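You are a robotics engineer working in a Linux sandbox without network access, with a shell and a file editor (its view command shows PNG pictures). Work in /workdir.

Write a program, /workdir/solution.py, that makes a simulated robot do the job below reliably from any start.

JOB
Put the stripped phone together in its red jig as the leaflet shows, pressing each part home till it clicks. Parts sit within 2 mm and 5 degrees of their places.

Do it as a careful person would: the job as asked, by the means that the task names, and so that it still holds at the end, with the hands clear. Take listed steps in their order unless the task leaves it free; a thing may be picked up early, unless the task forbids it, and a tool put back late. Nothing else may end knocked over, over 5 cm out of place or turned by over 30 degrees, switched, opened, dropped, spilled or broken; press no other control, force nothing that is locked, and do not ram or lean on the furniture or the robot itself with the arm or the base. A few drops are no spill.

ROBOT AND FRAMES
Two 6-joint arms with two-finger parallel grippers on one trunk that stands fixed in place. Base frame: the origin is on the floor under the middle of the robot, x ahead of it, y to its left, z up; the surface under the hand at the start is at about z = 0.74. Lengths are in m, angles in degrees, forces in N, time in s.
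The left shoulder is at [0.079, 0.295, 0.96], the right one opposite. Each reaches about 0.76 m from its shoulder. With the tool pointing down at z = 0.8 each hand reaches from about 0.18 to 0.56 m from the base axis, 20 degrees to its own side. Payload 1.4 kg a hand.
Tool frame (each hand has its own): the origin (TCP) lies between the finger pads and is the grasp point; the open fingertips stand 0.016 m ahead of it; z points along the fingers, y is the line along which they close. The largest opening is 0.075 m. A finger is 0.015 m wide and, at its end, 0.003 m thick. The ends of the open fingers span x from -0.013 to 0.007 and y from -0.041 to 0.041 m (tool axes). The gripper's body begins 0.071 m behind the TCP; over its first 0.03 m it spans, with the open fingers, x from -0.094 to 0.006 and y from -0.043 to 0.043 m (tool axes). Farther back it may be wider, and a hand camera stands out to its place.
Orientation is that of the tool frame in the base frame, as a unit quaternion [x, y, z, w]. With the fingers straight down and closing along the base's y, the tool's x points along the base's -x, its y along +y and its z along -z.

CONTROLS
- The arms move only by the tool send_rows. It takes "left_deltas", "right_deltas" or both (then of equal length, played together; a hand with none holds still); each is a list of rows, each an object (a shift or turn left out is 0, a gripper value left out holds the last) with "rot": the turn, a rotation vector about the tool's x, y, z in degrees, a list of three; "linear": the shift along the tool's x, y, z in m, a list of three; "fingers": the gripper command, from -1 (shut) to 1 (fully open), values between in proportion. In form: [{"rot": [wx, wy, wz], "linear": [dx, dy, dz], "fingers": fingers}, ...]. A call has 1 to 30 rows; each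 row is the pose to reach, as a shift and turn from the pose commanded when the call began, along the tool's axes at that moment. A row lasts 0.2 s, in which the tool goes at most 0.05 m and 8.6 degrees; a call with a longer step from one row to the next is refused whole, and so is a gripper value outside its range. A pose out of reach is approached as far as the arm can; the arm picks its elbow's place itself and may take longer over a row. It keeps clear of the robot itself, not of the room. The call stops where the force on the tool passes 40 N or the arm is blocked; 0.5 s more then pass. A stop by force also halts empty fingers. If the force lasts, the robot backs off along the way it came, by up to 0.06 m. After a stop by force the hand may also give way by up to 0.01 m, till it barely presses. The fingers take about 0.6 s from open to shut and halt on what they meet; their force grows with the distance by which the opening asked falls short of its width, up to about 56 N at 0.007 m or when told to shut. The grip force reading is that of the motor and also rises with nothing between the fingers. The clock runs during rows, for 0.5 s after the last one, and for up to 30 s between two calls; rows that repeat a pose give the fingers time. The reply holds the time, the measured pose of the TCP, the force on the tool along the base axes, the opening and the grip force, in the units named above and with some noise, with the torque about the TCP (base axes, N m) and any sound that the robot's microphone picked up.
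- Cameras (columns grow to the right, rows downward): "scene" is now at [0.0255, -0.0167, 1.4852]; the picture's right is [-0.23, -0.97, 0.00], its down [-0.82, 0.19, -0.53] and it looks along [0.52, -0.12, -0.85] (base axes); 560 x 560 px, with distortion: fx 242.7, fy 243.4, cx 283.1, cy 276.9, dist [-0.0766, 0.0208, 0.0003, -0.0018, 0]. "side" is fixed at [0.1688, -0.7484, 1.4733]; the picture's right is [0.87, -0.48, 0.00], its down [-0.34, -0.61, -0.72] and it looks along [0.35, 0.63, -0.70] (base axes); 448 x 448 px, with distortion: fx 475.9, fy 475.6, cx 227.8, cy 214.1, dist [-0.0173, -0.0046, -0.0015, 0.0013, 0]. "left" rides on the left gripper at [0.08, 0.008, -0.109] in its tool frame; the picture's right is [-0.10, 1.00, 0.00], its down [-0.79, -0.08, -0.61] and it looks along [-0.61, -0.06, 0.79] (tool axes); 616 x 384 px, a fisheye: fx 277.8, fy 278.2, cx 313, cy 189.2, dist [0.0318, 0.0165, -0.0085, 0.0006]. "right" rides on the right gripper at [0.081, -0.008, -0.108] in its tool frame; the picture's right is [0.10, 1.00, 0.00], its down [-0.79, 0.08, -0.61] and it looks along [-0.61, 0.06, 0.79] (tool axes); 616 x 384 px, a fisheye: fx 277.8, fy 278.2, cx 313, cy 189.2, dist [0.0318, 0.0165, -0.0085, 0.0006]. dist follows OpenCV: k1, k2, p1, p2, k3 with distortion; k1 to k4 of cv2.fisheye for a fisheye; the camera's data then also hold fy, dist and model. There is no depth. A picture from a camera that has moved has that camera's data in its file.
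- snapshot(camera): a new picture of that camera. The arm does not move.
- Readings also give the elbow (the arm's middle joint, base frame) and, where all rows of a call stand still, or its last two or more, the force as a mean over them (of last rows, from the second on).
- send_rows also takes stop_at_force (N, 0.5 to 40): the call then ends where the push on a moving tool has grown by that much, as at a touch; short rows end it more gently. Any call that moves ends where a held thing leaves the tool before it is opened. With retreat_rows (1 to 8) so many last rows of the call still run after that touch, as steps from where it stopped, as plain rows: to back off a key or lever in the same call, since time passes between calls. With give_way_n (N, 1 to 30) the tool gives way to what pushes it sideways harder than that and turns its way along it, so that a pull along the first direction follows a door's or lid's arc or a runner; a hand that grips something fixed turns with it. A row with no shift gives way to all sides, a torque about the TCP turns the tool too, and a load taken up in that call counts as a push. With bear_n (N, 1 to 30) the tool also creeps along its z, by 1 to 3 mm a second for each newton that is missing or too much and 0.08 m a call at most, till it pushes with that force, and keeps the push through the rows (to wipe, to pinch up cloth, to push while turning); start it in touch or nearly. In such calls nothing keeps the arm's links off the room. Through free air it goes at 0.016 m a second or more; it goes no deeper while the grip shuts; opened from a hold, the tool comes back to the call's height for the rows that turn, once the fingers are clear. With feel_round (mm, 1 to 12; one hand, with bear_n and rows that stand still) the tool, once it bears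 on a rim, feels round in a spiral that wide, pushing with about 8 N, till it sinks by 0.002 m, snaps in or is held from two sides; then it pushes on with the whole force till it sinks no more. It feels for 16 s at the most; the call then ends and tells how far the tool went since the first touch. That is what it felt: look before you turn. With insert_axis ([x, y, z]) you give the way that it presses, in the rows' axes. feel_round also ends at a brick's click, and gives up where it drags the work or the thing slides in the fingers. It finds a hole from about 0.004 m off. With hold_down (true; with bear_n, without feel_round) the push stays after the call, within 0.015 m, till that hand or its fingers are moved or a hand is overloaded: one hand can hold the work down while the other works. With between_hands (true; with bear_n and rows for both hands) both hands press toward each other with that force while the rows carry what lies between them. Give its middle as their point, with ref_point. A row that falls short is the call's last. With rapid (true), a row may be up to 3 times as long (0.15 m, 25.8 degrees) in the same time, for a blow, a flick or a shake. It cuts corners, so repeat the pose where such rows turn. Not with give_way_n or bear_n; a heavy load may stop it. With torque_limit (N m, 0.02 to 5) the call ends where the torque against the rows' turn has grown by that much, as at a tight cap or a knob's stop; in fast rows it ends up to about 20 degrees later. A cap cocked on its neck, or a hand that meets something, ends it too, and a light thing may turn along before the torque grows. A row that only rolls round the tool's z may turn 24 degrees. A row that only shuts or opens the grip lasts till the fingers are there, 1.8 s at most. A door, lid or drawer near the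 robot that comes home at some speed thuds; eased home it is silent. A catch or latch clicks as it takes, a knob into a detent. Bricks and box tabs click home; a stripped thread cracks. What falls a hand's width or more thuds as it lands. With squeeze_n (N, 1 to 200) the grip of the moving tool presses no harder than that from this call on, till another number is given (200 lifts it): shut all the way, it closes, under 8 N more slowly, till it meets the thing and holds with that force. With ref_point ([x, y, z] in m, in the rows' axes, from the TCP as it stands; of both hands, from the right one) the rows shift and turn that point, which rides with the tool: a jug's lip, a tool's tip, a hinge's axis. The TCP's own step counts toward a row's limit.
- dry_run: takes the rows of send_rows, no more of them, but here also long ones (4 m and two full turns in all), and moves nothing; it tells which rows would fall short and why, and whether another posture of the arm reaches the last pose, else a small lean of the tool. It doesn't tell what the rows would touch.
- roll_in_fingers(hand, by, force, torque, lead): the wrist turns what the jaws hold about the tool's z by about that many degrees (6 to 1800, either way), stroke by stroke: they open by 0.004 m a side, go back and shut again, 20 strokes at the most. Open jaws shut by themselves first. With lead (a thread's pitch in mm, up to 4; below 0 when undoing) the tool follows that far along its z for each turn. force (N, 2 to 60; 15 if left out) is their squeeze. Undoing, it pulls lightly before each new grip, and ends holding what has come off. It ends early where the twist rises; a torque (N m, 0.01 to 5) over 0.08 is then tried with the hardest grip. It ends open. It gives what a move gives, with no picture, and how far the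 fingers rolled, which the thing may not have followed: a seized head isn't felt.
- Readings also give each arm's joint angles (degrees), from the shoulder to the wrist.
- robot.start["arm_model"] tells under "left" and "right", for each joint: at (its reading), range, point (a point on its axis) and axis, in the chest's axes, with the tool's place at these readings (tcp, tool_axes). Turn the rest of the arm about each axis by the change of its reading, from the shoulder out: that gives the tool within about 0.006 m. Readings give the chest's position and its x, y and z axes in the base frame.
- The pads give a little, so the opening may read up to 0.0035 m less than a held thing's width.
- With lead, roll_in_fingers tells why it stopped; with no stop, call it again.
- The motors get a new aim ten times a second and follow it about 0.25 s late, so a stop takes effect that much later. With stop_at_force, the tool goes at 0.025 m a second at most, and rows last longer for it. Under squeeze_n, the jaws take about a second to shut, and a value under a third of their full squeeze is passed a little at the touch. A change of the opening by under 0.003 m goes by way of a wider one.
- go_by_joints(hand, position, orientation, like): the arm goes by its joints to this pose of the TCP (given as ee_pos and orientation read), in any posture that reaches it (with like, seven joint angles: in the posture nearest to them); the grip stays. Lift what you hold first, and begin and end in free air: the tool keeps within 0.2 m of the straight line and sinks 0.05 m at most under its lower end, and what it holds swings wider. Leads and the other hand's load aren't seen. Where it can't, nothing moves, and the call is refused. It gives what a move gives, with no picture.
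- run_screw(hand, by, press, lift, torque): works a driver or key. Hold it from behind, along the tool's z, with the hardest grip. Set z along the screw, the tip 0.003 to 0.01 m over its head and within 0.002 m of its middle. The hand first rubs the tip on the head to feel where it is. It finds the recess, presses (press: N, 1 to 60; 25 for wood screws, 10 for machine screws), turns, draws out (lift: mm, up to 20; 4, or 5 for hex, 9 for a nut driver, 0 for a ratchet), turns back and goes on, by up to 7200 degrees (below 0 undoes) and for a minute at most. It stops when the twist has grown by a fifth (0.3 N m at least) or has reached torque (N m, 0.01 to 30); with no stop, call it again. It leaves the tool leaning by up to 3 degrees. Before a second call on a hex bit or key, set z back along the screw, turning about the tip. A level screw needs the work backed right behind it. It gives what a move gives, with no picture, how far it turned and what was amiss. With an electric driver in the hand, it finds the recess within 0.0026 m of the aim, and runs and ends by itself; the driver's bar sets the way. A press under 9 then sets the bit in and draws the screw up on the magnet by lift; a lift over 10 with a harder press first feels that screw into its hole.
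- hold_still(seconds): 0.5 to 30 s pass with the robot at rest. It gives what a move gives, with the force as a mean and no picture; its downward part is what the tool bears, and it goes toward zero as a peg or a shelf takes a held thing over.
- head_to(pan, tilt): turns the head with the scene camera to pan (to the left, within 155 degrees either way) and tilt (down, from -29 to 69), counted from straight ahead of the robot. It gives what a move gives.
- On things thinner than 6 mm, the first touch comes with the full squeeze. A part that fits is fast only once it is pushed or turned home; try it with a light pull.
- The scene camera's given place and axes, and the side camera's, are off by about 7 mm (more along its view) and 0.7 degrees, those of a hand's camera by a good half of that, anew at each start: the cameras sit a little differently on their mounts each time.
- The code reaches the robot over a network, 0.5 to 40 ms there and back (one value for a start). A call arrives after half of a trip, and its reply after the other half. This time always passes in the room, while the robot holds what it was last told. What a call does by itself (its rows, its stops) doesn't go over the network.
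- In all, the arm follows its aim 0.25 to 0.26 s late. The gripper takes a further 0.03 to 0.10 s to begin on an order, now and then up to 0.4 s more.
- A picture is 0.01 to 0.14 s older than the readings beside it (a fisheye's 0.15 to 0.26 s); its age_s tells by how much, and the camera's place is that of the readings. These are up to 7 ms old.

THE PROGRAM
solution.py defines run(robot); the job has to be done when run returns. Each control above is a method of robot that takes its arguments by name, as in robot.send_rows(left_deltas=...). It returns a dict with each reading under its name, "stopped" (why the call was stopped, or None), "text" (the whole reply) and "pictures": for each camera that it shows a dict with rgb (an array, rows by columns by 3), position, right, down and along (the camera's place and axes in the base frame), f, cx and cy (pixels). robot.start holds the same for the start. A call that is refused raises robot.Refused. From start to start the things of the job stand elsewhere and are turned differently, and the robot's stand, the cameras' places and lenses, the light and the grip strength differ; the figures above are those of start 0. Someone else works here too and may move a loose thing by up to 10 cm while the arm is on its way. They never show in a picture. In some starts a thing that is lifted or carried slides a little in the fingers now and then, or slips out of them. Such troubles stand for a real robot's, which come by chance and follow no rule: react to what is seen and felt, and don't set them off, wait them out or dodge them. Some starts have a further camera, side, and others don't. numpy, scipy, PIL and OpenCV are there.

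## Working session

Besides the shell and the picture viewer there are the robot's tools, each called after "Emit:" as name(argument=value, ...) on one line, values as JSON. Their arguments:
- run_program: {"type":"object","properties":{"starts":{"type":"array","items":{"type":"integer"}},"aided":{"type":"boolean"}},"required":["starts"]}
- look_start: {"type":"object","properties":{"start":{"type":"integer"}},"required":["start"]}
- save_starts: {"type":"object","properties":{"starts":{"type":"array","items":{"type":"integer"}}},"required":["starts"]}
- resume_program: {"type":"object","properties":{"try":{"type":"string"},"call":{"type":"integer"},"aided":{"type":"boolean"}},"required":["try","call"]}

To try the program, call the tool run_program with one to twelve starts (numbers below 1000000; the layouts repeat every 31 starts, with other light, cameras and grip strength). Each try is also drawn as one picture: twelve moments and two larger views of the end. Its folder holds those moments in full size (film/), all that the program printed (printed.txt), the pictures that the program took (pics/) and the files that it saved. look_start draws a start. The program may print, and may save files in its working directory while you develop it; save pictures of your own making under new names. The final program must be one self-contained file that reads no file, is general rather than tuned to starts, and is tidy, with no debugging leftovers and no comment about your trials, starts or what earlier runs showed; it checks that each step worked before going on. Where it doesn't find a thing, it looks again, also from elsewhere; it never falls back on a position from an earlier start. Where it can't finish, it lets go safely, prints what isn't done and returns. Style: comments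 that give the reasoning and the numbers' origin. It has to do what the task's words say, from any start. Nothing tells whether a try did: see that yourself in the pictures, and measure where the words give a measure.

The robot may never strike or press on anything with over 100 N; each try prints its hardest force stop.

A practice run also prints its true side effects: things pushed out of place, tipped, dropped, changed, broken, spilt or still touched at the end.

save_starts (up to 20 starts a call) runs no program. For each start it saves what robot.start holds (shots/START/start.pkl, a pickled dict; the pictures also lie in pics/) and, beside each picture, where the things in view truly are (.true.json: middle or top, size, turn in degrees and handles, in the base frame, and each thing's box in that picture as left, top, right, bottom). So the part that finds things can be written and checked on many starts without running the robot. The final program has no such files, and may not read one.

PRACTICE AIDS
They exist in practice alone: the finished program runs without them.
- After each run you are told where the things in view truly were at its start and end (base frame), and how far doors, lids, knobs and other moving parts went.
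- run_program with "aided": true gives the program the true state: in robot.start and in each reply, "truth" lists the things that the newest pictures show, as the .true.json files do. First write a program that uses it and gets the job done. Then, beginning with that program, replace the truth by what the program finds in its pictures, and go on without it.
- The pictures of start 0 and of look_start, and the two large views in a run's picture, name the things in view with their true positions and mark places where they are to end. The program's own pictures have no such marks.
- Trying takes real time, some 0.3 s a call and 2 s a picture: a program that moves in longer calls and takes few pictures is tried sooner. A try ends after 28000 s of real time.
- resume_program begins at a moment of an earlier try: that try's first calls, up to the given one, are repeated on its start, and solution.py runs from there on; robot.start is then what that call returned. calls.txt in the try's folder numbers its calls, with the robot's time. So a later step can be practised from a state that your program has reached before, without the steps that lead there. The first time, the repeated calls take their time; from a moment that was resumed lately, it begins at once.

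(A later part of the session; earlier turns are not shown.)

```bash
cd /workdir; sed -n 235,535p src/h_job.py
```

```text
        P, score = next(self.matches(camera, view, part, before, half, 10 + half / 2))
        note("locate", part.name, round(score, 2), offset(P, before))
        # The farther from its expected place, the better the match has to be.
        if score < np.interp(norm(offset(P, before)[:2]), (3, 10), (0.18, 0.3)):
            # A part that leans on something may match only from afar. If it was found here again, it is here.
            if score > 0.08 and self.doubts(part, before):
                return before
            raise Lost(f"the {part.name} isn't there")
        spread = [2, 2, 0.1, 0.2, 0.2, 4] if is_level(P) else [3, 3, 2, 5, 5, 5]
        T = P if part.upset else camera @ fit_faces(view, part.faces, part.paints, inv(camera) @ P, spread)[0]
        self.lies[part] = level(T, P[2, 3]) if is_level(P) else T
        note("   fit", offset(self.lies[part], before), round(self.lies[part][2, 3] - TABLE, 1), "tilt", np.arccos([P[2, 2] - 1e-9, T[2, 2] - 1e-9]) / DEG, tr(self.robot, part, self))
        return self.lies[part]

    def doubts(self, part, P):
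        """How often the part, lying so, has been looked for in vain at P."""
        return sum(p is part and norm((P - T)[:2, 3]) < 6 for p, T in self.not_at)

    def hide_others(self, camera, view, part):
        """Leaves out of a picture what might be mistaken for the part, or for its edges."""
        for other in ORDER:
            if other != part and (other not in self.fitted or other.radius < 15):
                view.hide(carry(inv(camera) @ self.where(other), np.vstack(other.faces)), 1)
            if part.radius < 15 and other.radius < 15:
                post = inv(camera) @ self.place(SMALL) @ other.slot
                view.hide(carry(post, at_height(outline(*other.post.size), REST - POSTS, -2)), 1)
        walls = [(p.size, self.place(p), 0, p.top) for p in (JIG, SMALL, LARGE)]
        if part not in (FRAME, PANEL):
            walls.append((PANEL.size, self.place(JIG), JIG.top, CHASSIS))
        for size, T, low, high in walls:
            for k in range(4):
                view.hide(carry(inv(camera) @ T, at_height(outline(*size)[[k - 1, k]], low, high)), 1)

    def strays(self, camera, view, part):
        """How the part might lie, also on its back or an edge, where something unexpected shows beside its trail."""
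        scene = [(JIG, self.place(JIG)), (ON_JIG, self.place(JIG))]
        scene += [(rest(p.name, p.size, []), self.place(p)) for p in (SMALL, LARGE)]
        scene += [(p.post, self.place(rest_of(p)) @ post) for p in ORDER for post in p.posts]
        scene += [(p, self.where(p)) for p in ORDER if p != part]
        odd = unexpected(view, [(thing, inv(camera) @ T) for thing, T in scene])
        count, blobs = cv2.connectedComponents(cv2.dilate(odd, np.ones((3, 3))))
        found = []
        for blob in ((blobs == k) & (odd > 0) for k in range(1, count)):
            ray = camera[:3, :3] @ view.rays()[blob].mean(0)
            spot = camera[:3, 3] + ray * (TABLE + 8 - camera[2, 3]) / min(ray[2], -0.1)
            # Behind the jig lies the leaflet, with pictures of the parts.
            reach = 130 if spot[0] < self.place(JIG)[0, 3] + 90 else 60
            if (15 < blob.sum() < 8 * (part.radius * view.focal[0] / norm(spot - camera[:3, 3])) ** 2
                    and norm(self.trail - spot[:2], axis=1).min() < reach):
                found.append((blob, flat(*spot)))
        for blob, spot in sorted(found, key=lambda pair: -pair[0].sum())[:4]:
            rated = []
            for shape in (part, *part.upsets):
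                for P, score in islice(self.matches(camera, view, shape, self.settled(shape, spot),
                                                    4 + 0.7 * part.radius, 180), 2):
                    cover = view.cover(carry(inv(camera) @ P, np.vstack(shape.faces))) * view.free > 0
                    # A true match mostly shares over half of its pixels with the patch, a false one hardly any.
                    rated.append((shape, P, score * min(3 * np.sum(cover & blob) / np.sum(cover | blob), 1.4)))
            note("stray", blob.sum(), [("U" if not s.upset else "E" if s.on_edge else "B") + "%.2f" % v for s, _, v in rated])
            # A plain back fits many things, so it must fit far better than the top does.
            yield max(rated, key=lambda match: match[2] * (0.55 if match[0].upset else 1))

    def candidates(self, camera, view, part, around):
        """The likeliest shapes and poses of the part, beside its trail or within 130 mm of a place, with scores."""
        yield part, *next(self.matches(camera, view, part, self.where(part), 15, 25))
        yield from self.strays(camera, view, part)
        self.hide_others(camera, view, part)
        for P, _ in islice(self.matches(camera, view, part, around, 130, 180), 4):
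            yield part, *next(self.matches(camera, view, part, P, 6, 18))

    def hunt(self, part):
        """Looks for a part that has fallen, or been moved with or without its rest."""
        if self.on_post(part) and self.find_again(rest_of(part)):
            self.lies.pop(part, None)
            return
        self.trail.append(self.where(part)[:2, 3])
        best, most = (part, self.where(part)), 0.2
        # Beyond the rests stand other people's things, so the hands look there from this side.
        low, high = (300, self.place(LARGE)[1, 3] - 90, 0), (600, self.place(SMALL)[1, 3] + 90, np.inf)
        for k, (along, x, y) in enumerate(((1, 0, 0), (0.6, 60, 0), (0.3, -70, 0), (1, 0, 120), (1, 0, -120),
                                           (1, -70, 140), (1, -70, -140))):
            around = flat(*self.trail[int(along * (len(self.trail) - 1))] + (x, y), TABLE + 6)
            hand = min(self.hands, key=lambda hand: norm(FOOT[hand.name] - around[:3, 3]))
            self.use(hand)
            side = (-1) ** (k + len(self.not_at))
            hand.arrive(self.over(hand, np.clip(around[:3, 3], low, high), 70, side), 60, opening=75)
            view = self.look(hand)
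            for shape, P, score in self.candidates(hand.camera(), view, part, around):
                # It mostly lies close to its trail, seldom over 110 mm away or where it wasn't before.
                score *= np.interp(norm(self.trail - P[:2, 3], axis=1).min(), (15, 40, 110, 220), (1.15, 1, 1, 0.75))
                score *= 0.65 ** self.doubts(shape, P)
                note("hunt", "U" if not shape.upset else "E" if shape.on_edge else "B", P[:3, 3], round(yaw_of(P)), round(np.arccos(P[2, 2] - 1e-9) / DEG), score, tr(self.robot, part, self))
                if score > most:
                    best, most = (shape, P), score
            # The part itself mostly scores over 0.5, other things seldom over 0.45.
            if most > 0.62 - 0.04 * k + 0.2 * best[0].upset:
                break
        self.shape[part], self.lies[part] = best

    # ------------------------------------------------------------ handling

    def use(self, hand):
        """Sends the other hand out of this one's way."""
        for other in self.hands:
            if other is not hand:
                self.park(other)

    def park(self, hand):
        if norm((WAITING[hand.name] - hand.tool())[:3, 3]) > 30 and hand.tip()[2] < TABLE + 160:
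            path = hand.rise(max(TABLE + 60 - hand.tip()[2], 1))
            hand.send(path + hand.swing(path[-1], hand.joints(WAITING[hand.name])))

    def choose(self, hand, part, across, poses, least=0, fit=lambda grip: True):
        """The most upright grip that the arm can take with the part at each of these poses,
        at the last with the least leeway given."""
        def worth(grip):
            room = [min(leeway(inverse(hand.name, grip.at(T, h))) for h in (0, 25)) for T in poses]
            if room[-1] < least or min(room[:-1], default=0) < 0:
                return -np.inf
            return (min(*room, 16) - 0.2 * abs(grip.lean) - 0.1 * abs(grip.along)
                    - 4 * self.misses.count((part, grip.heading)))
        ranked = sorted(((worth(grip), grip) for grip in grips(part, across)), key=lambda pair: -pair[0])
        return next((grip for value, grip in ranked if value > -np.inf and fit(grip)), None)

    def sees_end(self, grip, height=4.0):
        """Whether one of the jig's ends is in sight with the part held over its seat."""
        view, hand = View(self.right.picture), self.right
        jig = hand.in_camera @ inv(grip.at(grip.part.seat, height))
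        hide_gripper(view, hand.in_camera, grip.width)
        view.hide(carry(jig @ shifted(grip.part.seat, z=height), np.vstack(grip.part.faces)), 2)
        points = [[(side * x, y, JIG.top) for side in (-1, 1) for y in range(-48, 49, 3)] for x in (86, 97)]
        return view.sample(view.project(carry(jig, points)))[1].all(0).sum() >= 8

    def seating_grip(self, part, *poses, least=0, fit=lambda grip: True):
        return self.choose(self.right, part, part.across, [self.seat(part), *poses], least,
                           lambda grip: fit(grip) and self.sees_end(grip))

    def pick(self, hand, grip, least=0):
        """Takes the part from where it lies; says False if it lies too differently for this grip."""
        part, before, self.heard = grip.part, self.where(grip.part), len(self.sounds)
        in_phone = gap(PANEL, self.place(JIG), before[:3, 3]) < 0
        self.use(hand)
        around = self.ground(carry(before, at_height(grid(part.size + 60, 5), 0)), part).max()
        room = 9 if in_phone or self.blocked(grip, 16) > 1 else 16
        hand.arrive(grip.at(before, max(16, around + 9 - before[2, 3])), CARRY, opening=min(75, grip.width + room))
        if gap(rest_of(part), self.place(rest_of(part)), before[:3, 3]) < 0:
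            self.reckoning.loosen(rest_of(part).name)
        try:
            P = self.locate(hand, self.look(hand), part, 8 if in_phone or self.trail else 25)
        except Lost:
            self.misses.append((part, grip.heading))
            raise
        if abs(unstep(inv(before) @ P)).max() > 12 or leeway(inverse(hand.name, grip.at(P))) < least - 4:
            return False
        # On a post, and over the phone's pocket walls, the tips go by sight. On the bench, and beside
        # the flex on the battery, they go down till they touch what the part lies on.
        by_sight = self.on_post(part) or in_phone and part != FLEX
        tips = part.tips if self.on_post(part) else min(0.8, part.top - 1.1) if by_sight else 0.0
        touch = 0.0 if by_sight else 2.0
        T = grip.at(P, tips + in_phone * self.higher.get(part, 0))

        def near(more):
            miss = unstep(inv(T) @ hand.tool())
            note("pick miss", miss, hand.force)
            return norm(miss[:2]) < 1.6 + more and abs(miss[2]) < (0.5 if in_phone else 0.9) + more + touch
        for k in range(10 if by_sight else 3):
            hand.arrive(T, press=touch)
            if near(0.1 * k):
                if by_sight:
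                    hand.relax()
                if near(0.1 * k + 0.4):
                    break
        if (hand.tool() - T)[2, 3] < part.top + 2.5:
            # Shutting farther than needed for the squeeze would only make a miss worse.
            hand.grip(grip.width - 5, 7, press=touch, squeeze_n=SQUEEZE)
        note("closed", hand.opening, hand.reply[hand.name + "_grasp_force"], unstep(inv(T) @ hand.tool()))
        # A small part reads about 0.7 mm narrower than it is, and the rim of its pocket 2 mm wider than that.
        too_wide = hand.opening - grip.width > (0.5 if in_phone and part.radius < 30 else 1.5)
        if too_wide or not hand.squeezes() or hand.opening < grip.width - 3:
            on_rim = in_phone and too_wide and hand.squeezes()
            hand.grip(min(75, grip.width + 9), 3)
            # Lifted by that rim, the phone would leave the jig.
            self.higher[part] = np.clip(self.higher.get(part, 0) + (0.8 if on_rim else -0.5), 0, 2.5)
            if on_rim and self.higher[part] < 2.5:
                return False
            self.misses.append((part, grip.heading))
            # After every second miss, it is in doubt whether the part is there at all.
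            raise (Setback if sum(p == part for p, _ in self.misses) % 2 else Lost)(
                f"the fingers missed the {part.name}")
        # The jaws have centred the part and turned it square to themselves; to hold it, they reach under its top.
        x, _, z = (flat(0, 0, 0, -grip.heading) @ inv(P) @ hand.tool() @ inv(grip.tool))[:3, 3]
        z = 0 if touch else min(z, part.top - 0.7)
        hand.held = grip, inv(Grip(part, grip.heading, grip.lean, grip.along + x).at(np.eye(4), z))
        self.trail = []
        return True

    def on_post(self, part):
        P = self.where(part)
        return is_level(P) and abs(P[2, 3] - TABLE - POSTS) < 0.1 and gap(JIG, self.place(JIG), P[:3, 3]) > 0

    def holds(self, hand):
        return hand.squeezes() and abs(hand.opening - hand.held[0].width) < 3.5

    def check_hold(self, hand):
        if not self.holds(hand):
            raise Setback(f"the {hand.held[0].part.name} slipped")

    def let_go(self, hand, room, press=0.0):
        grip, held = hand.held
        self.lies[grip.part], hand.held = self.settled(grip.part, hand.tool() @ held), None
        hand.grip(min(75, grip.width + room), 2, press=press)

    def free_spot(self, part, *uses):
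        """The best pose for a part on the bare bench; each use is a hand and its pose in the part's frame."""
        nearest = -75 if uses[0][0] is self.left else -200    # the left arm must stay clear of the right
        others = [(p, self.place(p)) for p in (JIG, SMALL, LARGE)]
        others += [(p, P) for p, P in self.lies.items() if p != part and p not in self.fitted]

        def worth(T):
            clear = min(gap(p, P, T[:3, 3]) for p, P in others) - part.radius
            room = min(leeway(inverse(hand.name, T @ tool)) for hand, tool in uses)
            last = T @ uses[-1][1]
            if part.upset and room > 0:
                room -= max(self.too_low(last, part), 0)
            return (min(clear, 45) + 2 * min(room, 20) - 0.05 * abs(wrap(yaw_of(last) - 180))
                    - 0.03 * norm(T[:3, 3] - self.place(JIG)[:3, 3]))
        spot = max((flat(x, y, TABLE, yaw) for x in (310, 340, 370) for y in range(nearest, 101, 25)
                    for yaw in range(-180, 180, 15)), key=worth)
        note("spot", spot[:2, 3], yaw_of(spot), worth(spot))
        return spot

    def set_down(self, hand):
        """Lays the held part on the bare bench, where and how the right hand can best take it."""
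        grip, held = hand.held
        second = Grip(grip.part, 0, BACKWARD) if grip.part.upset else self.seating_grip(grip.part)
        spot = self.free_spot(grip.part, (hand, inv(held)), (self.right, second.tool))
        low = min(0.0, carry(inv(held), TIP_END)[2])
        hand.arrive(shifted(spot, z=-low) @ inv(held), CARRY, press=2)
        self.check_hold(hand)
        self.let_go(hand, 14, press=1)

    def tip_over(self, hand, lean):
        """Leans the hand till the top of an upset part points upward, and lets it topple onto the bare bench."""
        part = hand.held[0].part
        tool = tip_at(upright(0, lean), (0, 0, max(part.radius + 3, 50 * (lean > 0))))
        T = self.free_spot(part, (hand, tool)) @ tool
        hand.arrive(shifted(T, z=max(self.too_low(T, part), 0)), 70)
        self.check_hold(hand)
        note("tip over", lean, faces_up(hand.held[0], lean), hand.tip(), hand.force, tr(self.robot, part, self))
        self.let_go(hand, 14)
        self.dropped = part

    def hover(self, part, tips):
        """How high over its seat a part, with the tips so far under it, is clear of rims and neighbours."""
        tops = [p.seat[2, 3] + p.height for p in self.fitted if gap(part, part.seat, rim(p, p.seat)) < 4]
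        return max(PROUD + 2, max(tops + [CHASSIS + 0.8]) + 1.2 + max(tips, 0) - part.seat[2, 3])

    def measure_hold(self, view, grip, held):
        """The held part's pose in the tool's frame. It may have slid along the jaws, but hardly else."""
        part, T = grip.part, self.right.in_camera @ held
        along = np.array([1.0, 0.0] if grip.heading % 180 == 0 else [0.0, 1.0])
        found, score = next(search(view, part, T, 0.6 + 12 * along, 0, shown=0.15))
        note("held search", score, offset(found, T))
        if score < 0.1:
            raise Setback(f"the {part.name} doesn't sit right in the fingers")
        # The outline tells much about a large part, but a small one's is mixed up with shadows.
        free = (part.radius / 55) ** 2
        spread = np.r_[0.15 + free * along, 0.15 + free / 2, 0.15 + free * along[::-1], 0.5]
        T = fit_faces(view, part.faces, part.paints, T @ flat(*along * offset(found, T)[:2], 0), spread)[0]
        note("in hand", unstep(inv(self.right.in_camera @ held) @ T), self.right.opening)
        slid = unstep(inv(self.right.in_camera @ held) @ T)
        # Edges behind a small part can feign a slide of up to 3 mm, so that much counts only half.
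        return held @ step(slid * (np.interp(norm(slid[:2]), (3.3, 5), (0.5, 1)) if part.radius < 30 else 1))

    def lay_in(self):
        """Brings the part in the right hand over its seat, and lets it go just above."""
        hand = self.right
        grip, as_taken = hand.held
        part, held = grip.part, as_taken
        self.laid_with[part] = grip
        height = self.hover(part, -carry(inv(held), TIP_END)[2])

        def near(within):
            miss = unstep(inv(self.seat(part)) @ hand.tool() @ held)
            note("   miss", miss, hand.force, tr(self.robot, part, self) if within == 0.9 + 0.1 * look else "")
            return (norm(miss[:2]) + abs(miss[5]) * DEG * part.radius / 2 < within
                    and abs(miss[2] - height) < 2 * within and not hand.touches())
        hand.arrive(shifted(self.seat(part), z=height + 3) @ inv(held), CARRY)
        # Should the part snap in while it is held, lifting it would pull the phone out of the jig.
        for look in range(5):
            if self.snapped():
                break
            self.check_hold(hand)
            view = hand.look()
            held = self.measure_hold(view, grip, as_taken)
            hand.held = grip, held
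            view.hide(carry(hand.in_camera @ held, np.vstack(part.faces)), 2)
            if JIG not in self.look(hand, view).plates:
                raise Setback("the jig isn't in sight")
            if near(0.9 + 0.1 * look):
                break
```

```bash
cd /workdir; cat src/g_hand.py; cat src/d_things.py
```

```text
# ---------------------------------------------------------------- moving a hand

def upright(heading, lean=0.0):
    """Tool axes: fingers down, camera behind the heading, tips leaning forward."""
    return turn(2, heading) @ turn(1, -lean) @ DOWN


def tip_at(R, point):
    """The tool's pose with these axes and the end of its fingers at the point."""
    return pose(R, point - R @ TIP_END)


class Hand:
    # Friction holds each joint until its aim is this far off (degrees, measured by slow steps).
    STICK = np.array([0.3, 1.3, 1.2, 0.9, 0.7, 0.7])
    # Every arrival ends with the joints turning slowly this way, as they do when the hand sinks.
    # Friction and play are then the same each time, and the joints trail their aims by about LAG.
    WAY = np.array([1.0, 1.0, 1.0, -1.0, 1.0, 1.0])
    RUN_UP = np.array([0.5, 0.2, 0.9, 1.0, 1.1, 1.0])
    # N m for each degree between aim and reading, measured by pressing on the jig.
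    STIFFNESS = np.array([80, 80, 80, 10, 10, 10]) * DEG
    LAG = np.array([0.28, 0.77, 0.2, -0.15, 0.46, 0.38])

    def __init__(self, robot, name, reckoning, sounds):
        self.robot, self.name, self.reckoning, self.sounds = robot, name, reckoning, sounds
        self.held, self.stopped, self.grey = None, False, np.full(3, 140.0)
        self.take(robot.start)
        self.aim, self.lag, self.arrivals = self.read, self.LAG, 0
        view = View(robot.start["pictures"][name])
        self.in_camera, self.calibrated = inv(view.told) @ self.read, False
        self.calibrate(view)

    def calibrate(self, view):
        found = find_fingertips(view, self.in_camera, self.opening)
        if found is not None:
            self.in_camera, self.calibrated = found, True

    def listen(self, reply):
        """A part that goes home snaps; one that comes out again pops."""
        self.sounds += re.findall("snap|pop", reply.get("heard") or "")

    def take(self, reply):
        self.listen(reply)
        self.reply = reply
        self.read = pose(Rotation.from_quat(reply[self.name + "_orientation"]).as_matrix(),
                         1000 * np.array(reply[self.name + "_ee_pos"]))
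        self.q = inverse(self.name, self.read)
        self.opening = 1000 * reply[self.name + "_grip_width"]
        self.force = np.array(reply[self.name + "_force"])

    def tip(self):
        return carry(self.tool(), TIP_END)

    def tool(self):
        return self.reckoning.tool(self.name, self.q)

    def camera(self):
        return self.tool() @ inv(self.in_camera)

    def joints(self, T):
        return self.reckoning.joints(self.name, T)

    def reset(self, T):
        """Goes to a pose by the joints, after which the commanded pose is known exactly."""
        self.take(self.robot.go_by_joints(
            hand=self.name, position=list(T[:3, 3] / 1000),
            orientation=list(Rotation.from_matrix(T[:3, :3]).as_quat())))
        self.aim, self.stopped = T, bool(self.reply["stopped"])
        if self.stopped:
            self.aim = self.read
            raise Setback(f"the {self.name} arm stopped on its way")

    def start_afresh(self):
        """Rises clear of the work from wherever a stop has left the hand."""
        self.send(self.rise(max(TABLE + 55 - self.tip()[2], 10)))
        self.reset(self.aim)

    def send(self, path, opening=None, wait=0, **how):
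        """Plays one row for each set of joint angles; the fingers wait for so many rows."""
        aims = [self.aim]
        for q in path:
            start, x = aims[-1], unstep(inv(aims[-1]) @ forward(self.name, q))
            n = int(max(norm(x[:3]) / 48, norm(x[3:]) / 8.3)) + 1
            aims += [start @ step(x * (k + 1) / n) for k in range(n)]
        for first in range(1, len(aims), 30):
            rows = []
            for aim in aims[first:first + 30]:
                x = unstep(inv(self.aim) @ aim)
                rows.append({"linear": list(x[:3] / 1000), "rot": list(x[3:])})
                if opening is not None and first - 1 + len(rows) > wait:
                    rows[-1]["fingers"] = float(np.clip(opening / 37.5 - 1, -1, 1))
            self.take(self.robot.send_rows(**{self.name + "_deltas": rows}, **how))
            self.aim = aim
            if self.reply["stopped"] or "out of reach" in self.reply["text"]:
                self.aim, self.stopped = self.read, True
                raise Setback(f"the {self.name} arm stopped: {self.reply['stopped'] or 'out of reach'}")

    def aimed(self):
        return inverse(self.name, self.aim)

    def relax(self):
        """Aims the joints where they are."""
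        self.send([self.q] * 2)

    def grip(self, opening, rows=2, press=0.0, **how):
        """Moves the fingers. Their jolt frees the joints, so these must first be aimed where they are."""
        if not press and abs(self.aimed() - self.q).max() > 0.45:
            self.relax()
        aim = self.q + self.lag + self.load((0, 0, -press)) if press else self.aimed()
        self.send([aim] * rows, opening, **how)

    def rise(self, by):
        """Rows that lift the hand straight up. They are long and lead each joint by its friction, so
        that all joints start at once; else the tips would first sweep sideways."""
        n = int(by / 21) + 1
        ups = [self.joints(shifted(self.tool(), z=by * (k + 1) / n)) for k in range(n)]
        return [up + self.STICK * np.clip((ups[-1] - self.q) / 0.3, -1, 1) for up in ups + ups[-1:]]

    def swing(self, start, end):
        """Rows from one set of joint angles to another, eased, and never below the lower end."""
        def tip(q):
            return carry(self.reckoning.tool(self.name, q), TIP_END)
        twist = norm(unstep(inv(forward(self.name, start)) @ forward(self.name, end))[3:])
        far = max(norm(tip(end) - tip(start)) / 25, norm(end - start) / 5, twist / 4.8)
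        n = int(np.ceil(max(far, 1.3 * np.sqrt(far))))
        path = []
        for t in 0.5 - 0.5 * np.cos(np.arange(1, n + 1) * np.pi / n):
            q = start + t * (end - start)
            for _ in range(2):
                low = tip(start)[2] + t * (tip(end)[2] - tip(start)[2]) - tip(q)[2]
                q[1] += low / (tip(q + np.eye(6)[1])[2] - tip(q)[2])
            path.append(q)
        # Drawing the arm in, the shoulder trails by up to 2 degrees, which lets the hand hang 18 mm low.
        drawing = np.clip(np.diff([q[1] for q in [start] + path]) / 0.5, -1, 0)
        return list(path + drawing[:, None] * (0, 2, 0, 0, 0, 0))

    def arrive(self, T, over=0.0, press=0.0, opening=None):
        """Comes down on the true pose T, always in the same way.

        On the way there the tips keep so high over the bench; at the end they press so hard.
        """
        def lacking(T):
            return TABLE + over - carry(T, TIP_END)[2]
        q = self.joints(T)
        high = self.joints(shifted(T, z=6)) + self.lag - self.WAY * self.RUN_UP
        back = high - 2 * self.WAY * self.STICK
        path = self.rise(lacking(self.tool())) if lacking(self.tool()) > 5 else [self.q]
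        if lacking(T) > 25:
            path += self.swing(path[-1], self.joints(shifted(T, z=lacking(T))))
        path = path + self.swing(path[-1], back) if over or abs(back - path[-1]).max() > 6 else [back]
        path += [back] + list(np.linspace(high - 0.6 * self.WAY * self.STICK, q + self.lag, 6))
        # Trailing takes the aim up to 20 mm under the bench; more would be a blow.
        if min(carry(self.reckoning.tool(self.name, row), TIP_END)[2] for row in path) < TABLE - 25:
            raise Setback(f"the {self.name} hand's way leads into the bench")
        if press:
            path += [q + self.lag + self.load((0, 0, -k * press), q) for k in (0.3, 0.65, 1)]
        # The last aim may lie 10 mm under the hand, which the fingers' jolt would let it sink to.
        self.send(path + path[-1:], opening, wait=2)
        if not press and not self.touches():
            self.arrivals += 1
            self.lag = self.lag + np.clip(q - self.q, -1, 1) / min(self.arrivals + 1, 6)

    def squeezes(self):
        """The grip force reads 14 N or more with a part between the fingers, and under 2 N without."""
        return self.reply[self.name + "_grasp_force"] > 6

    def touches(self):
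        """After an arrival in free air, friction shows as an upward force of less than 2 N."""
        return self.force[2] > 2.3

    def load(self, force, q=None):
        """How far the joints' aims must lead for the tips to push with this force, and only so."""
        J = slopes(lambda q: carry(forward(self.name, q), TIP_END), self.q if q is None else q)
        return J.T @ np.array(force, float) / (1000 * DEG * self.STIFFNESS)

    def look(self):
        """A picture without the gripper in it."""
        reply = self.robot.snapshot(camera=self.name)
        self.listen(reply)
        self.picture = reply["pictures"][self.name]
        view = View(self.picture)
        view.grey = self.grey
        if not self.calibrated and self.opening > 60:
            self.calibrate(view)
        hide_gripper(view, self.in_camera, self.opening)
        self.reckoning.move_on(self.name, self.q)
        return view

    def sight(self, view, plate, start=None):
        """Fits a plate in the picture and learns from it; says whether that worked."""
        T, H = self.reckoning.expect(self.name, plate.name)
        T, prior = self.in_camera @ T, H @ self.reckoning.P @ H.T
        fit = fit_plate(view, plate, T, prior, start)
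        if fit is None:
            tries = [fit_plate(view, plate, T, prior, T @ flat(x, y, 0))
                     for x in (-16, 0, 16) for y in (-16, 0, 16) if x or y]
            fit = max(filter(None, tries), key=lambda f: f[2], default=None)
        if fit is not None:
            self.reckoning.learn(self.name, plate.name, inv(self.in_camera) @ fit[0], fit[1])
            grey = bench_grey(view, plate, fit[0])
            view.grey = self.grey = self.grey if grey is None else grey
        return fit is not None


# ---------------------------------------------------------------- grips

class Grip:
    """A way to hold a level part: heading in its frame, lean, and a shift along the heading."""

    def __init__(self, part, heading, lean, along=0.0):
        self.part, self.heading, self.lean, self.along = part, heading, lean, along
        self.width = part.size[1 if heading % 180 == 0 else 0]
        R = upright(0, lean)
        # Leaning, the tips touch a thin part only near their lower corner.
        middle = R @ (TIP_END + (np.clip(lean / 4, -4, 4), 0, 0))
        lowest = min((R @ (x, 0, TIP_END[2]))[2] for x in TIP[0][1:3])
        self.tool = flat(0, 0, 0, heading) @ pose(R, (along - middle[0], 0, -lowest))

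    def at(self, T, height=0.0):
        """The tool's pose with the tips' lowest corner so high over the underside of the part at T."""
        return shifted(T @ self.tool, z=height)

    def __repr__(self):
        return f"Grip({self.heading}, {self.lean}, {self.along})"


def grips(part, across):
    """All grips that close across the given axes of a part."""
    for heading in [h for axis in across for h in {"y": (0, 180), "x": (90, -90)}[axis]]:
        spare = part.size[0 if heading % 180 == 0 else 1] / 2 - 12
        for along in [a for a in (0, -10, 10, -20, 20, -30, 30) if a == 0 or abs(a) <= spare]:
            for lean in range(-24, 37, 4):
                yield Grip(part, heading, lean, along)


# ---------------------------------------------------------------- the things

# The build of this phone and its rests, measured in close pictures from the hands to about 0.3 mm.
# Paints are red, green and blue in per cent of the bench's grey; None is a colour that can't be told.

class Piece:
    """A rounded block of a thing, from height low to high; a mere marking if these are equal."""

    def __init__(self, paint, size, low, high, at=(0, 0), r=0.0):
        self.paint, self.size, self.low, self.high, self.r = paint, size, low, high, r
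        self.outline = outline(*size, r, *at)


def disc(paint, across, low, high, at=(0, 0)):
    return Piece(paint, (across, across), low, high, at, across / 2)


class Thing:
    """Pieces from the bottom up, round an origin under the middle of the first.

    Its symmetry is the least turn after which it looks the same.
    """
    attitude, upset, on_edge = np.eye(4), False, False

    def __init__(self, name, pieces, symmetry=360, glossy=False):
        self.name, self.pieces, self.symmetry, self.glossy = name, pieces, symmetry, glossy
        self.size, self.top = np.array(pieces[0].size, float), pieces[0].high
        self.height = max(piece.high for piece in pieces)
        self.radius = norm(pieces[0].outline, axis=1).max()
        self.faces, self.paints = [], []
        for piece in pieces:
            if piece.low < piece.high:
                self.faces.append(at_height(piece.outline, piece.low, piece.high))
                self.paints.append(None)
            self.faces.append(at_height(piece.outline, piece.high))
            self.paints.append(piece.paint)

    def __eq__(self, other):
        """A thing stays the same however it lies."""
        return self.name == other.name

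    def __hash__(self):
        return hash(self.name)


class Part(Thing):
    """A part of the phone.

    slot: its place on its rest; seat: its place in the jig, with the height over the bench;
    across: the axes along which the fingers have room to open at the seat; back: markings underneath;
    tips: the fingertips' height over its underside when it is taken from its post;
    push: where it is pressed; post, apart: the size of what it lies on, and the distance if there are two.
    """

    def __init__(self, name, slot, seat, across, pieces, back=(), tips=-2.2, push=(0, 0), post=None, apart=0,
                 **looks):
        super().__init__(name, pieces, **looks)
        base = pieces[0]
        self.back = [Piece(base.paint, base.size, base.high, base.low, r=base.r), *back]
        self.slot, self.seat, self.across = flat(*slot, POSTS), flat(*seat), across
        self.tips, self.push = tips, flat(*push, 0)
        self.post = Thing("post", [Piece(BLUE, 0.72 * self.size if post is None else post, REST - POSTS, 0)])
        self.posts = [self.slot @ flat(x, 0, 0) for x in {-apart / 2, apart / 2}]
        self.right_way_up, self.on_back = self, Upset(self, 180, 0)
        # A short fall upsets only the small parts, and long ones stay only on a long edge.
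        spins = (0, 90) if self.symmetry > 90 and self.size[0] < 1.5 * self.size[1] else (0,)
        self.upsets = [self.on_back] + [Upset(self, 90, spin) for spin in spins] if self.radius < 30 else []


class Upset(Thing):
    """A part that has fallen on its back (tipped by 180 degrees about x) or on one of its edges (by 90)."""

    def __init__(self, part, tipped, spin):
        vars(self).update(vars(part))
        turned = pose(turn(0, tipped) @ turn(2, spin))
        corners = carry(turned, at_height(part.pieces[0].outline, 0, part.height))
        self.right_way_up, self.upset, self.on_edge = part, True, tipped == 90
        self.attitude = shifted(turned, *-corners.mean(0)[:2], -corners[:, 2].min())
        self.size, self.top = np.ptp(corners, axis=0)[:2], np.ptp(corners[:, 2])
        self.height, self.faces = self.top, [carry(self.attitude, face) for face in part.faces]
        self.symmetry = 360 if self.on_edge else min(part.symmetry, 180)


class Plate(Thing):
    """The jig or a rest, whose rim serves as a landmark.

    foot: the height at which its colour ends on a side that faces the camera; tint, edge: the mixes
    of red, green and blue that tell it from the bench and that show its rim most sharply;
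    fall, lighter: by how much its tint exceeds the bench's, and how many times lighter it is.
    """

    def __init__(self, name, pieces, foot, tint, edge, fall, lighter):
        super().__init__(name, pieces)
        self.foot, self.fall, self.lighter = foot, fall, lighter
        self.tint, self.edge = np.array(tint, float), np.array(edge, float)


# Heights of a rest's top, its posts and the chassis' walls, and of a part over its seat before it clicks.
REST, POSTS, CHASSIS, PROUD = 4.3, 13.0, 12.0, 2.0
SILVER, GREY, BLACK, DARK, BLUE = (122, 121, 123), (102, 100, 101), (32, 31, 32), (46, 45, 46), (114, 126, 133)
MACRO = Part("macro camera", (62, -62), (-39.9, -17.8, 10), "xy", [
    Piece((115, 90, 38), (8.6, 8.6), 0, 2.8), disc((20, 20, 22), 6.2, 2.8, 3.7),
    disc((24, 34, 75), 3.0, 3.7, 3.7)], symmetry=90)
CAMERA = Part("main camera", (0, -62), (-55.9, -17.8, 10), "y", [
    Piece(SILVER, (11.5, 11.5), 0, 3.4), disc((40, 40, 42), 9.4, 3.4, 4.6), disc((26, 40, 85), 3.8, 4.6, 4.6)],
    symmetry=90)
BOARD = Part("main board", (-62, -8), (-44.8, 7.9, 10), "x", [
    Piece((48, 80, 54), (35.8, 33.8), 0, 1.6), Piece((42, 42, 40), (18.6, 20.7), 2.4, 2.4, (-5.7, 3.8)),
    Piece(SILVER, (8.5, 11.6), 2.3, 2.3, (11.5, 9)), Piece(DARK, (4, 9.2), 2.3, 2.3, (14.4, -11.1))],
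    back=[Piece(GREY, (33, 31), 0, 0)])
SHIELD = Part("copper shield", (62, 56), (-50.6, 11.7, 11.8), "xy", [
    Piece((118, 75, 45), (18, 20), 0, 2.2)], symmetry=180)
SPEAKER = Part("loudspeaker", (-62, 56), (53.9, 16.6, 10), "x", [
    Piece(DARK, (17.6, 16.8), 0, 4), Piece(SILVER, (13, 10), 4, 4), Piece(DARK, (9.6, 6.6), 4, 4)], symmetry=180)
CHARGER = Part("charging board", (62, -8), (53.7, -3.6, 10), "x", [
    Piece((42, 68, 112), (18, 18.8), 0, 1.6), Piece(DARK, (3.8, 8.9), 2.5, 2.5, (-5.3, 0.4)),
    Piece(SILVER, (6, 7.8), 1.6, 2.9, (5.6, 0))], back=[Piece(GREY, (15.6, 16.4), 0, 0)])
MOTOR = Part("vibration motor", (-62, -62), (53.8, -20.3, 10), "x", [
    disc((128, 120, 122), 9.9, 0, 2.7), disc((130, 45, 40), 7.3, 2.7, 2.7)], symmetry=0)
BATTERY = Part("battery", (-52, -92), (8.9, 0, 10), "y", [
    Piece((136, 130, 128), (64.4, 46.6), 0, 4.5, r=1.4), Piece((132, 99, 43), (5.1, 45.4), 4.5, 4.5, (-29.1, 0))],
    tips=1.0, post=(50, 32))
FLEX = Part("flex strip", (54, -92), (9, -3.2, 12.5), "y", [
    Piece((112, 62, 30), (82, 8.1), 2.4, 2.4), Piece((85, 55, 30), (4, 9), 2.4, 2.4, (-38.8, 0)),
    Piece((85, 55, 30), (4, 9), 2.4, 2.4, (38.8, 0))], tips=-0.3, post=(6, 13), apart=78,
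    symmetry=180, glossy=True)
COVER = Part("board cover", (0, 54), (-44.8, 0, 10), "y", [
    Piece(BLACK, (37, 54.8), 0, 6, r=2.6), Piece(SILVER, (4.6, 4.6), 6, 6, (-10.9, 20.9)),
    Piece((40, 39, 40), (16.1, 12), 6, 6, (3.1, 7.9)), disc(None, 9.3, 6, 6, (-11.1, -17.9)),
    disc(None, 7, 6, 6, (4.8, -17.7))], tips=2.5, post=(6, 60), apart=19)
FRAME = Part("inner frame", (0, -4), (0, 0, 10), "y", [
    Piece((107, 109, 113), (134.6, 61.4), 0, 6.6, r=7.4), Piece(None, (108.4, 56.7), 6.6, 6.6, (-10.9, 0), 4),
    Piece((135, 133, 130), (4.7, 4.7), 6.6, 6.6, (54.4, -20))], tips=2.5, push=(53, 0), post=(6, 68), apart=80)
PANEL = Part("back panel", (0, 92), (0, 0, 16.5), "y", [
    Piece((83, 81, 84), (134.6, 61.4), 0, 1.5, r=7.4), disc(None, 8.7, 1.5, 1.5, (-55.5, -17.8)),
    disc(None, 6.7, 1.5, 1.5, (-39.8, -17.9))], tips=-2.5, post=(100, 42))
BEZEL = Part("lens bezel", (0, -8), (-48, -17.8, 17.5), "xy", [
    Piece((122, 124, 128), (30, 14.9), 0, 1.2, r=6.1), disc((17, 17, 21), 7.5, 1.5, 1.5, (-8, 0)),
    disc((17, 17, 21), 7.5, 1.5, 1.5, (8, 0))], symmetry=180)
# The leaflet's order.
ORDER = [MACRO, CAMERA, BOARD, SHIELD, SPEAKER, CHARGER, MOTOR, BATTERY, FLEX, COVER, FRAME, PANEL, BEZEL]
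LARGE_PARTS = [BATTERY, FLEX, FRAME, PANEL]


def rest(name, size, parts):
    """A rest with those of the parts on it that show from afar."""
    pieces = [Piece(BLUE, size, 0, REST)]
    pieces += [Piece(p.pieces[0].paint, p.size, REST, REST, p.slot[:2, 3]) for p in parts
               if p.radius > 10 and p is not FRAME]
    return Plate(name, pieces, REST, (-1, 0, 1), (-0.5, 0, 1), 0.147, 1.4)


SMALL = rest("small rest", (183.3, 189.3), [p for p in ORDER if p not in LARGE_PARTS])
LARGE = rest("large rest", (203.4, 261.3), LARGE_PARTS)
# Once it is free, the post of one of these parts serves as a handle on its rest.
HANDLE = {SMALL: BOARD, LARGE: BATTERY}
JIG = Plate("jig", [Piece((110, 48, 37), (181.4, 105.5), 0, 8), Piece((100, 101, 103), (136, 62), 8, 8, r=7.4),
                    Piece((42, 42, 44), (65.2, 47.4), 8, 8, (8.9, 0))], 0, (1, -1, 0), (1, -1, 0), 0.8, 0.66)
PHONE = Plate("phone", [Piece(GREY, (136, 62), 8, CHASSIS, r=7.4)], 9, (-1, 1, 0), (-1, 1, 0), 0.8, 1.4)
# What else there is to see on the jig: its screws, and the bare chassis with the battery's pocket.
ON_JIG = Thing("chassis", [*(disc(None, 7, 8, 8, at) for at in outline(168, 91)),
                           *PHONE.pieces, Piece(DARK, (65.2, 47.4), 10, 10, (8.9, 0))])
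```

```bash
cd /workdir; cat dev/presses.py dev/n.sh dev/sec.sh dev/mk.sh dev/final.py; python3 dev/presses.py frame 025 026 037; ls runs | tail -30
```

```text
import glob,re,sys
for f in sorted(sum([glob.glob(f'/workdir/runs/{p}*/notes.txt') for p in sys.argv[2:]],[])):
    on=False; out=[]
    for l in open(f):
        if '=====' in l: on=sys.argv[1] in l
        if not on: continue
        l=re.sub(r'\s+',' ',re.sub(r'(\d\.\d)\d+',r'\1',l.strip()))
        if l.startswith('fit') and 'TRUTH' in l: t=l.split('TRUTH')[1].split('tilt')[0]
        if l.startswith('lies'): out.append('| '+l[5:]+' T'+t)
        if l.startswith('touch'): out.append('2')
        if l.startswith('press'): out.append(l.split()[1])
        if 'heard' in l: out.append(re.search(r'heard: (\w+)',l).group(1))
        if l.startswith('HOME') and 'TRUTH' in l: out.append('=>'+l.split('TRUTH')[1])
    if out and len(out)<30: print(f.split('/')[-2].replace('start',''),' '.join(out)[:230])
sed -e 's/  */ /g' -e 's/\([0-9]\.[0-9][0-9]\)[0-9]*/\1/g' /workdir/runs/$1/notes.txt | grep -v "held search" | cut -c1-170
# sec.sh run part [from] [to]
awk -v p="$2" '/=====/{on=index($0,p)} on' runs/$1/notes.txt | grep -v "held search" | sed -e 's/  */ /g' -e 's/\([0-9]\.[0-9][0-9]\)[0-9]*/\1/g' -e 's/the commanded pose.*//' | sed -n "${3:-1},${4:-50}p" | cut -c1-150
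cd /workdir; cat src/*.py dev/wrap.py dev/$1.py > solution.py; python3 -c "compile(open('solution.py').read(),'s','exec')"
import glob,re
s=''.join(open(f).read() for f in sorted(glob.glob('/workdir/src/*.py')))
s=re.sub(r'(?m)^ *note\(.*\)\n','',s)
s=re.sub(r'\n    def __repr__\(self\):\n.*\n','',s)
s=s.rstrip()+'\n'
open('/workdir/solution.py','w').write(s); compile(s,'s','exec')
print(len(s.split('\n')),'lines; long:',[(i+1,len(l)) for i,l in enumerate(s.split('\n')) if len(l)>120], 'left:',re.findall(r'\bnote\b|\btr\(|robot\.n\b|robot\.last|truth',s))
025_0 | [-0.5 0.3 -0.6] T [ 0. 0. -1.]  2 4 snap 6 pop | [ 0.0 0.5 -0.7 ] T [ 1. 0. -1.]  2 4 6 snap 9 => [ 0. 0. -1.] tilt 0 z [10. 17.]
025_12 | [ 0.5 -0.5 0.1] T [ 1. -1. 0.]  2 snap 4 => [0. 0. 0.] tilt 0 z [10. 17.]
025_14 | [ 3.9 0.3 -0.1] T [6. 0. 0.]  | [ 6.1 -0.4 0. ] T [7. 0. 0.]  | [ 4.3 -0.1 -0.1] T [10. 0. 0.]  | [6.5 0.1 0.0] T [7. 0. 0.]  | [ 5.4 -0.2 0.1] T [5. 0. 0.] 
025_19 | [ 0.4 -0.4 0.0] T [1. 0. 0.]  2 snap 4 => [0. 0. 0.] tilt 0 z [10. 17.]
025_2 | [0.4 0.0 0.0] T [0. 0. 0.]  2 snap 4 => [0. 0. 0.] tilt 0 z [10. 17.]
025_25 | [ 0.7 -0.5 0.0] T [ 1. -1. 0.]  2 snap 4 => [0. 0. 0.] tilt 0 z [10. 17.]
025_28 | [ 0.2 0.3 -0.2] T [0. 0. 0.]  2 snap 4 => [0. 0. 0.] tilt 0 z [10. 17.]
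025_4 | [ 7.5 -0.3 -0.1] T [8. 0. 0.]  | [-5.6 -2.1 -7.5] T [-6. -2. -7.]  | [ 0.0 0.1 -0.0] T [0. 0. 0.]  2 snap 4 => [0. 0. 0.] tilt 0 z [10. 17.]
025_9 | [ 0.6 2. -0.2 ] T [1. 0. 0.]  2 snap 4 => [ 0. -1. 0.] tilt 2 z [10. 19.]
026_33 | [-0.0 -0.1 0.2] T [0. 0. 0.]  2 snap 4 => [0. 0. 0.] tilt 0 z [10. 17.]
026_38 | [ 0.4 -0.2 -0.0] T [0. 0. 0.]  2 snap 4 => [0. 0. 0.] tilt 0 z [10. 17.]
026_40 | [ 0.1 -0.4 -0.1] T [ 0. -1. 0.]  2 4 snap 6 => [0. 0. 0.] tilt 0 z [10. 17.]
026_43 | [-0.6 -0.2 0.2] T [0. 0. 0.]  2 snap 4 => [0. 0. 0.] tilt 0 z [10. 17.]
026_46 | [ 0.5 0.3 -0.3] T [0. 0. 0.]  2 snap 4 => [0. 0. 0.] tilt 0 z [10. 17.]
026_56 | [ 0.4 0.2 -0.5 ] T [0. 0. 0.]  2 4 6 9 13 | [ 0.7 0.4 -0.6] T [ 0. 0. -1.]  2 snap 4 => [0. 0. 0.] tilt 0 z [10. 17.]
026_58 | [ 1.1 -0.1 0.1] T [1. 0. 0.]  2 snap 4 => [0. 0. 0.] tilt 0 z [10. 17.]
026_61 | [0.6 0.3 0.3] T [0. 0. 0.]  2 snap 4 => [0. 0. 0.] tilt 0 z [10. 17.]
037_110 | [ 0.1 -0.4 -1.5] T [ 0. -1. -1.]  2 4 6 9 snap 13 pop | [-0.0 -0.5 -1.4] T [ 0. -1. -1.]  2 4 snap 6 => [ 0. -1. -1.] tilt 1 z [10. 18.]
037_64 | [-0.5 -0.3 0.1] T [0. 0. 0.]  2 snap 4 => [0. 0. 0.] tilt 0 z [10. 17.]
037_76 | [ 0.7 -0.5 -0.8] T [ 0. -1. -1.]  2 4 6 9 snap 13 => [ 0. 0. -1.] tilt 0 z [10. 17.]
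037_82 | [ 0.5 -0.3 0.1] T [1. 0. 0.]  2 snap 4 => [0. 0. 0.] tilt 0 z [10. 17.]
037_83 | [ 0.2 -0.5 0.6] T [ 0. -1. 1.]  snap 2 => [0. 0. 0.] tilt 0 z [10. 17.]
037_84 | [-0.6 -0.1 -0.1] T [0. 0. 0.]  2 snap 4 => [0. 0. 0.] tilt 0 z [10. 17.]
037_85 | [ 0.0 -0.2 0.3] T [0. 0. 0.]  2 snap 4 => [0. 0. 0.] tilt 0 z [10. 17.]
037_87 | [ 0.3 -0.3 -0.3] T [0. 0. 0.]  2 snap 4 => [0. 0. 0.] tilt 0 z [10. 17.]
037_88 | [-0.3 0.0 1.4] T [0. 0. 1.]  2 4 6 9 snap 13 pop | [ 0.1 -0.3 0.6 ] T [0. 0. 1.]  snap 2 => [0. 0. 1.] tilt 0 z [10. 17.]
037_91 | [-0.8 -0.1 0.0] T [0. 0. 0.]  2 snap 4 => [0. 0. 0.] tilt 0 z [10. 17.]
028_start9
029_start62
029_start63
029_start65
029_start66
029_start67
029_start70
029_start72
029_start73
029_start75
029_start78
029_start79
029_start80
030_start79
031_start79
032_start79
033_start79
034_start79
035_start79
036_start79
037_start110
037_start64
037_start76
037_start82
037_start83
037_start84
037_start85
037_start87
037_start88
037_start91
```

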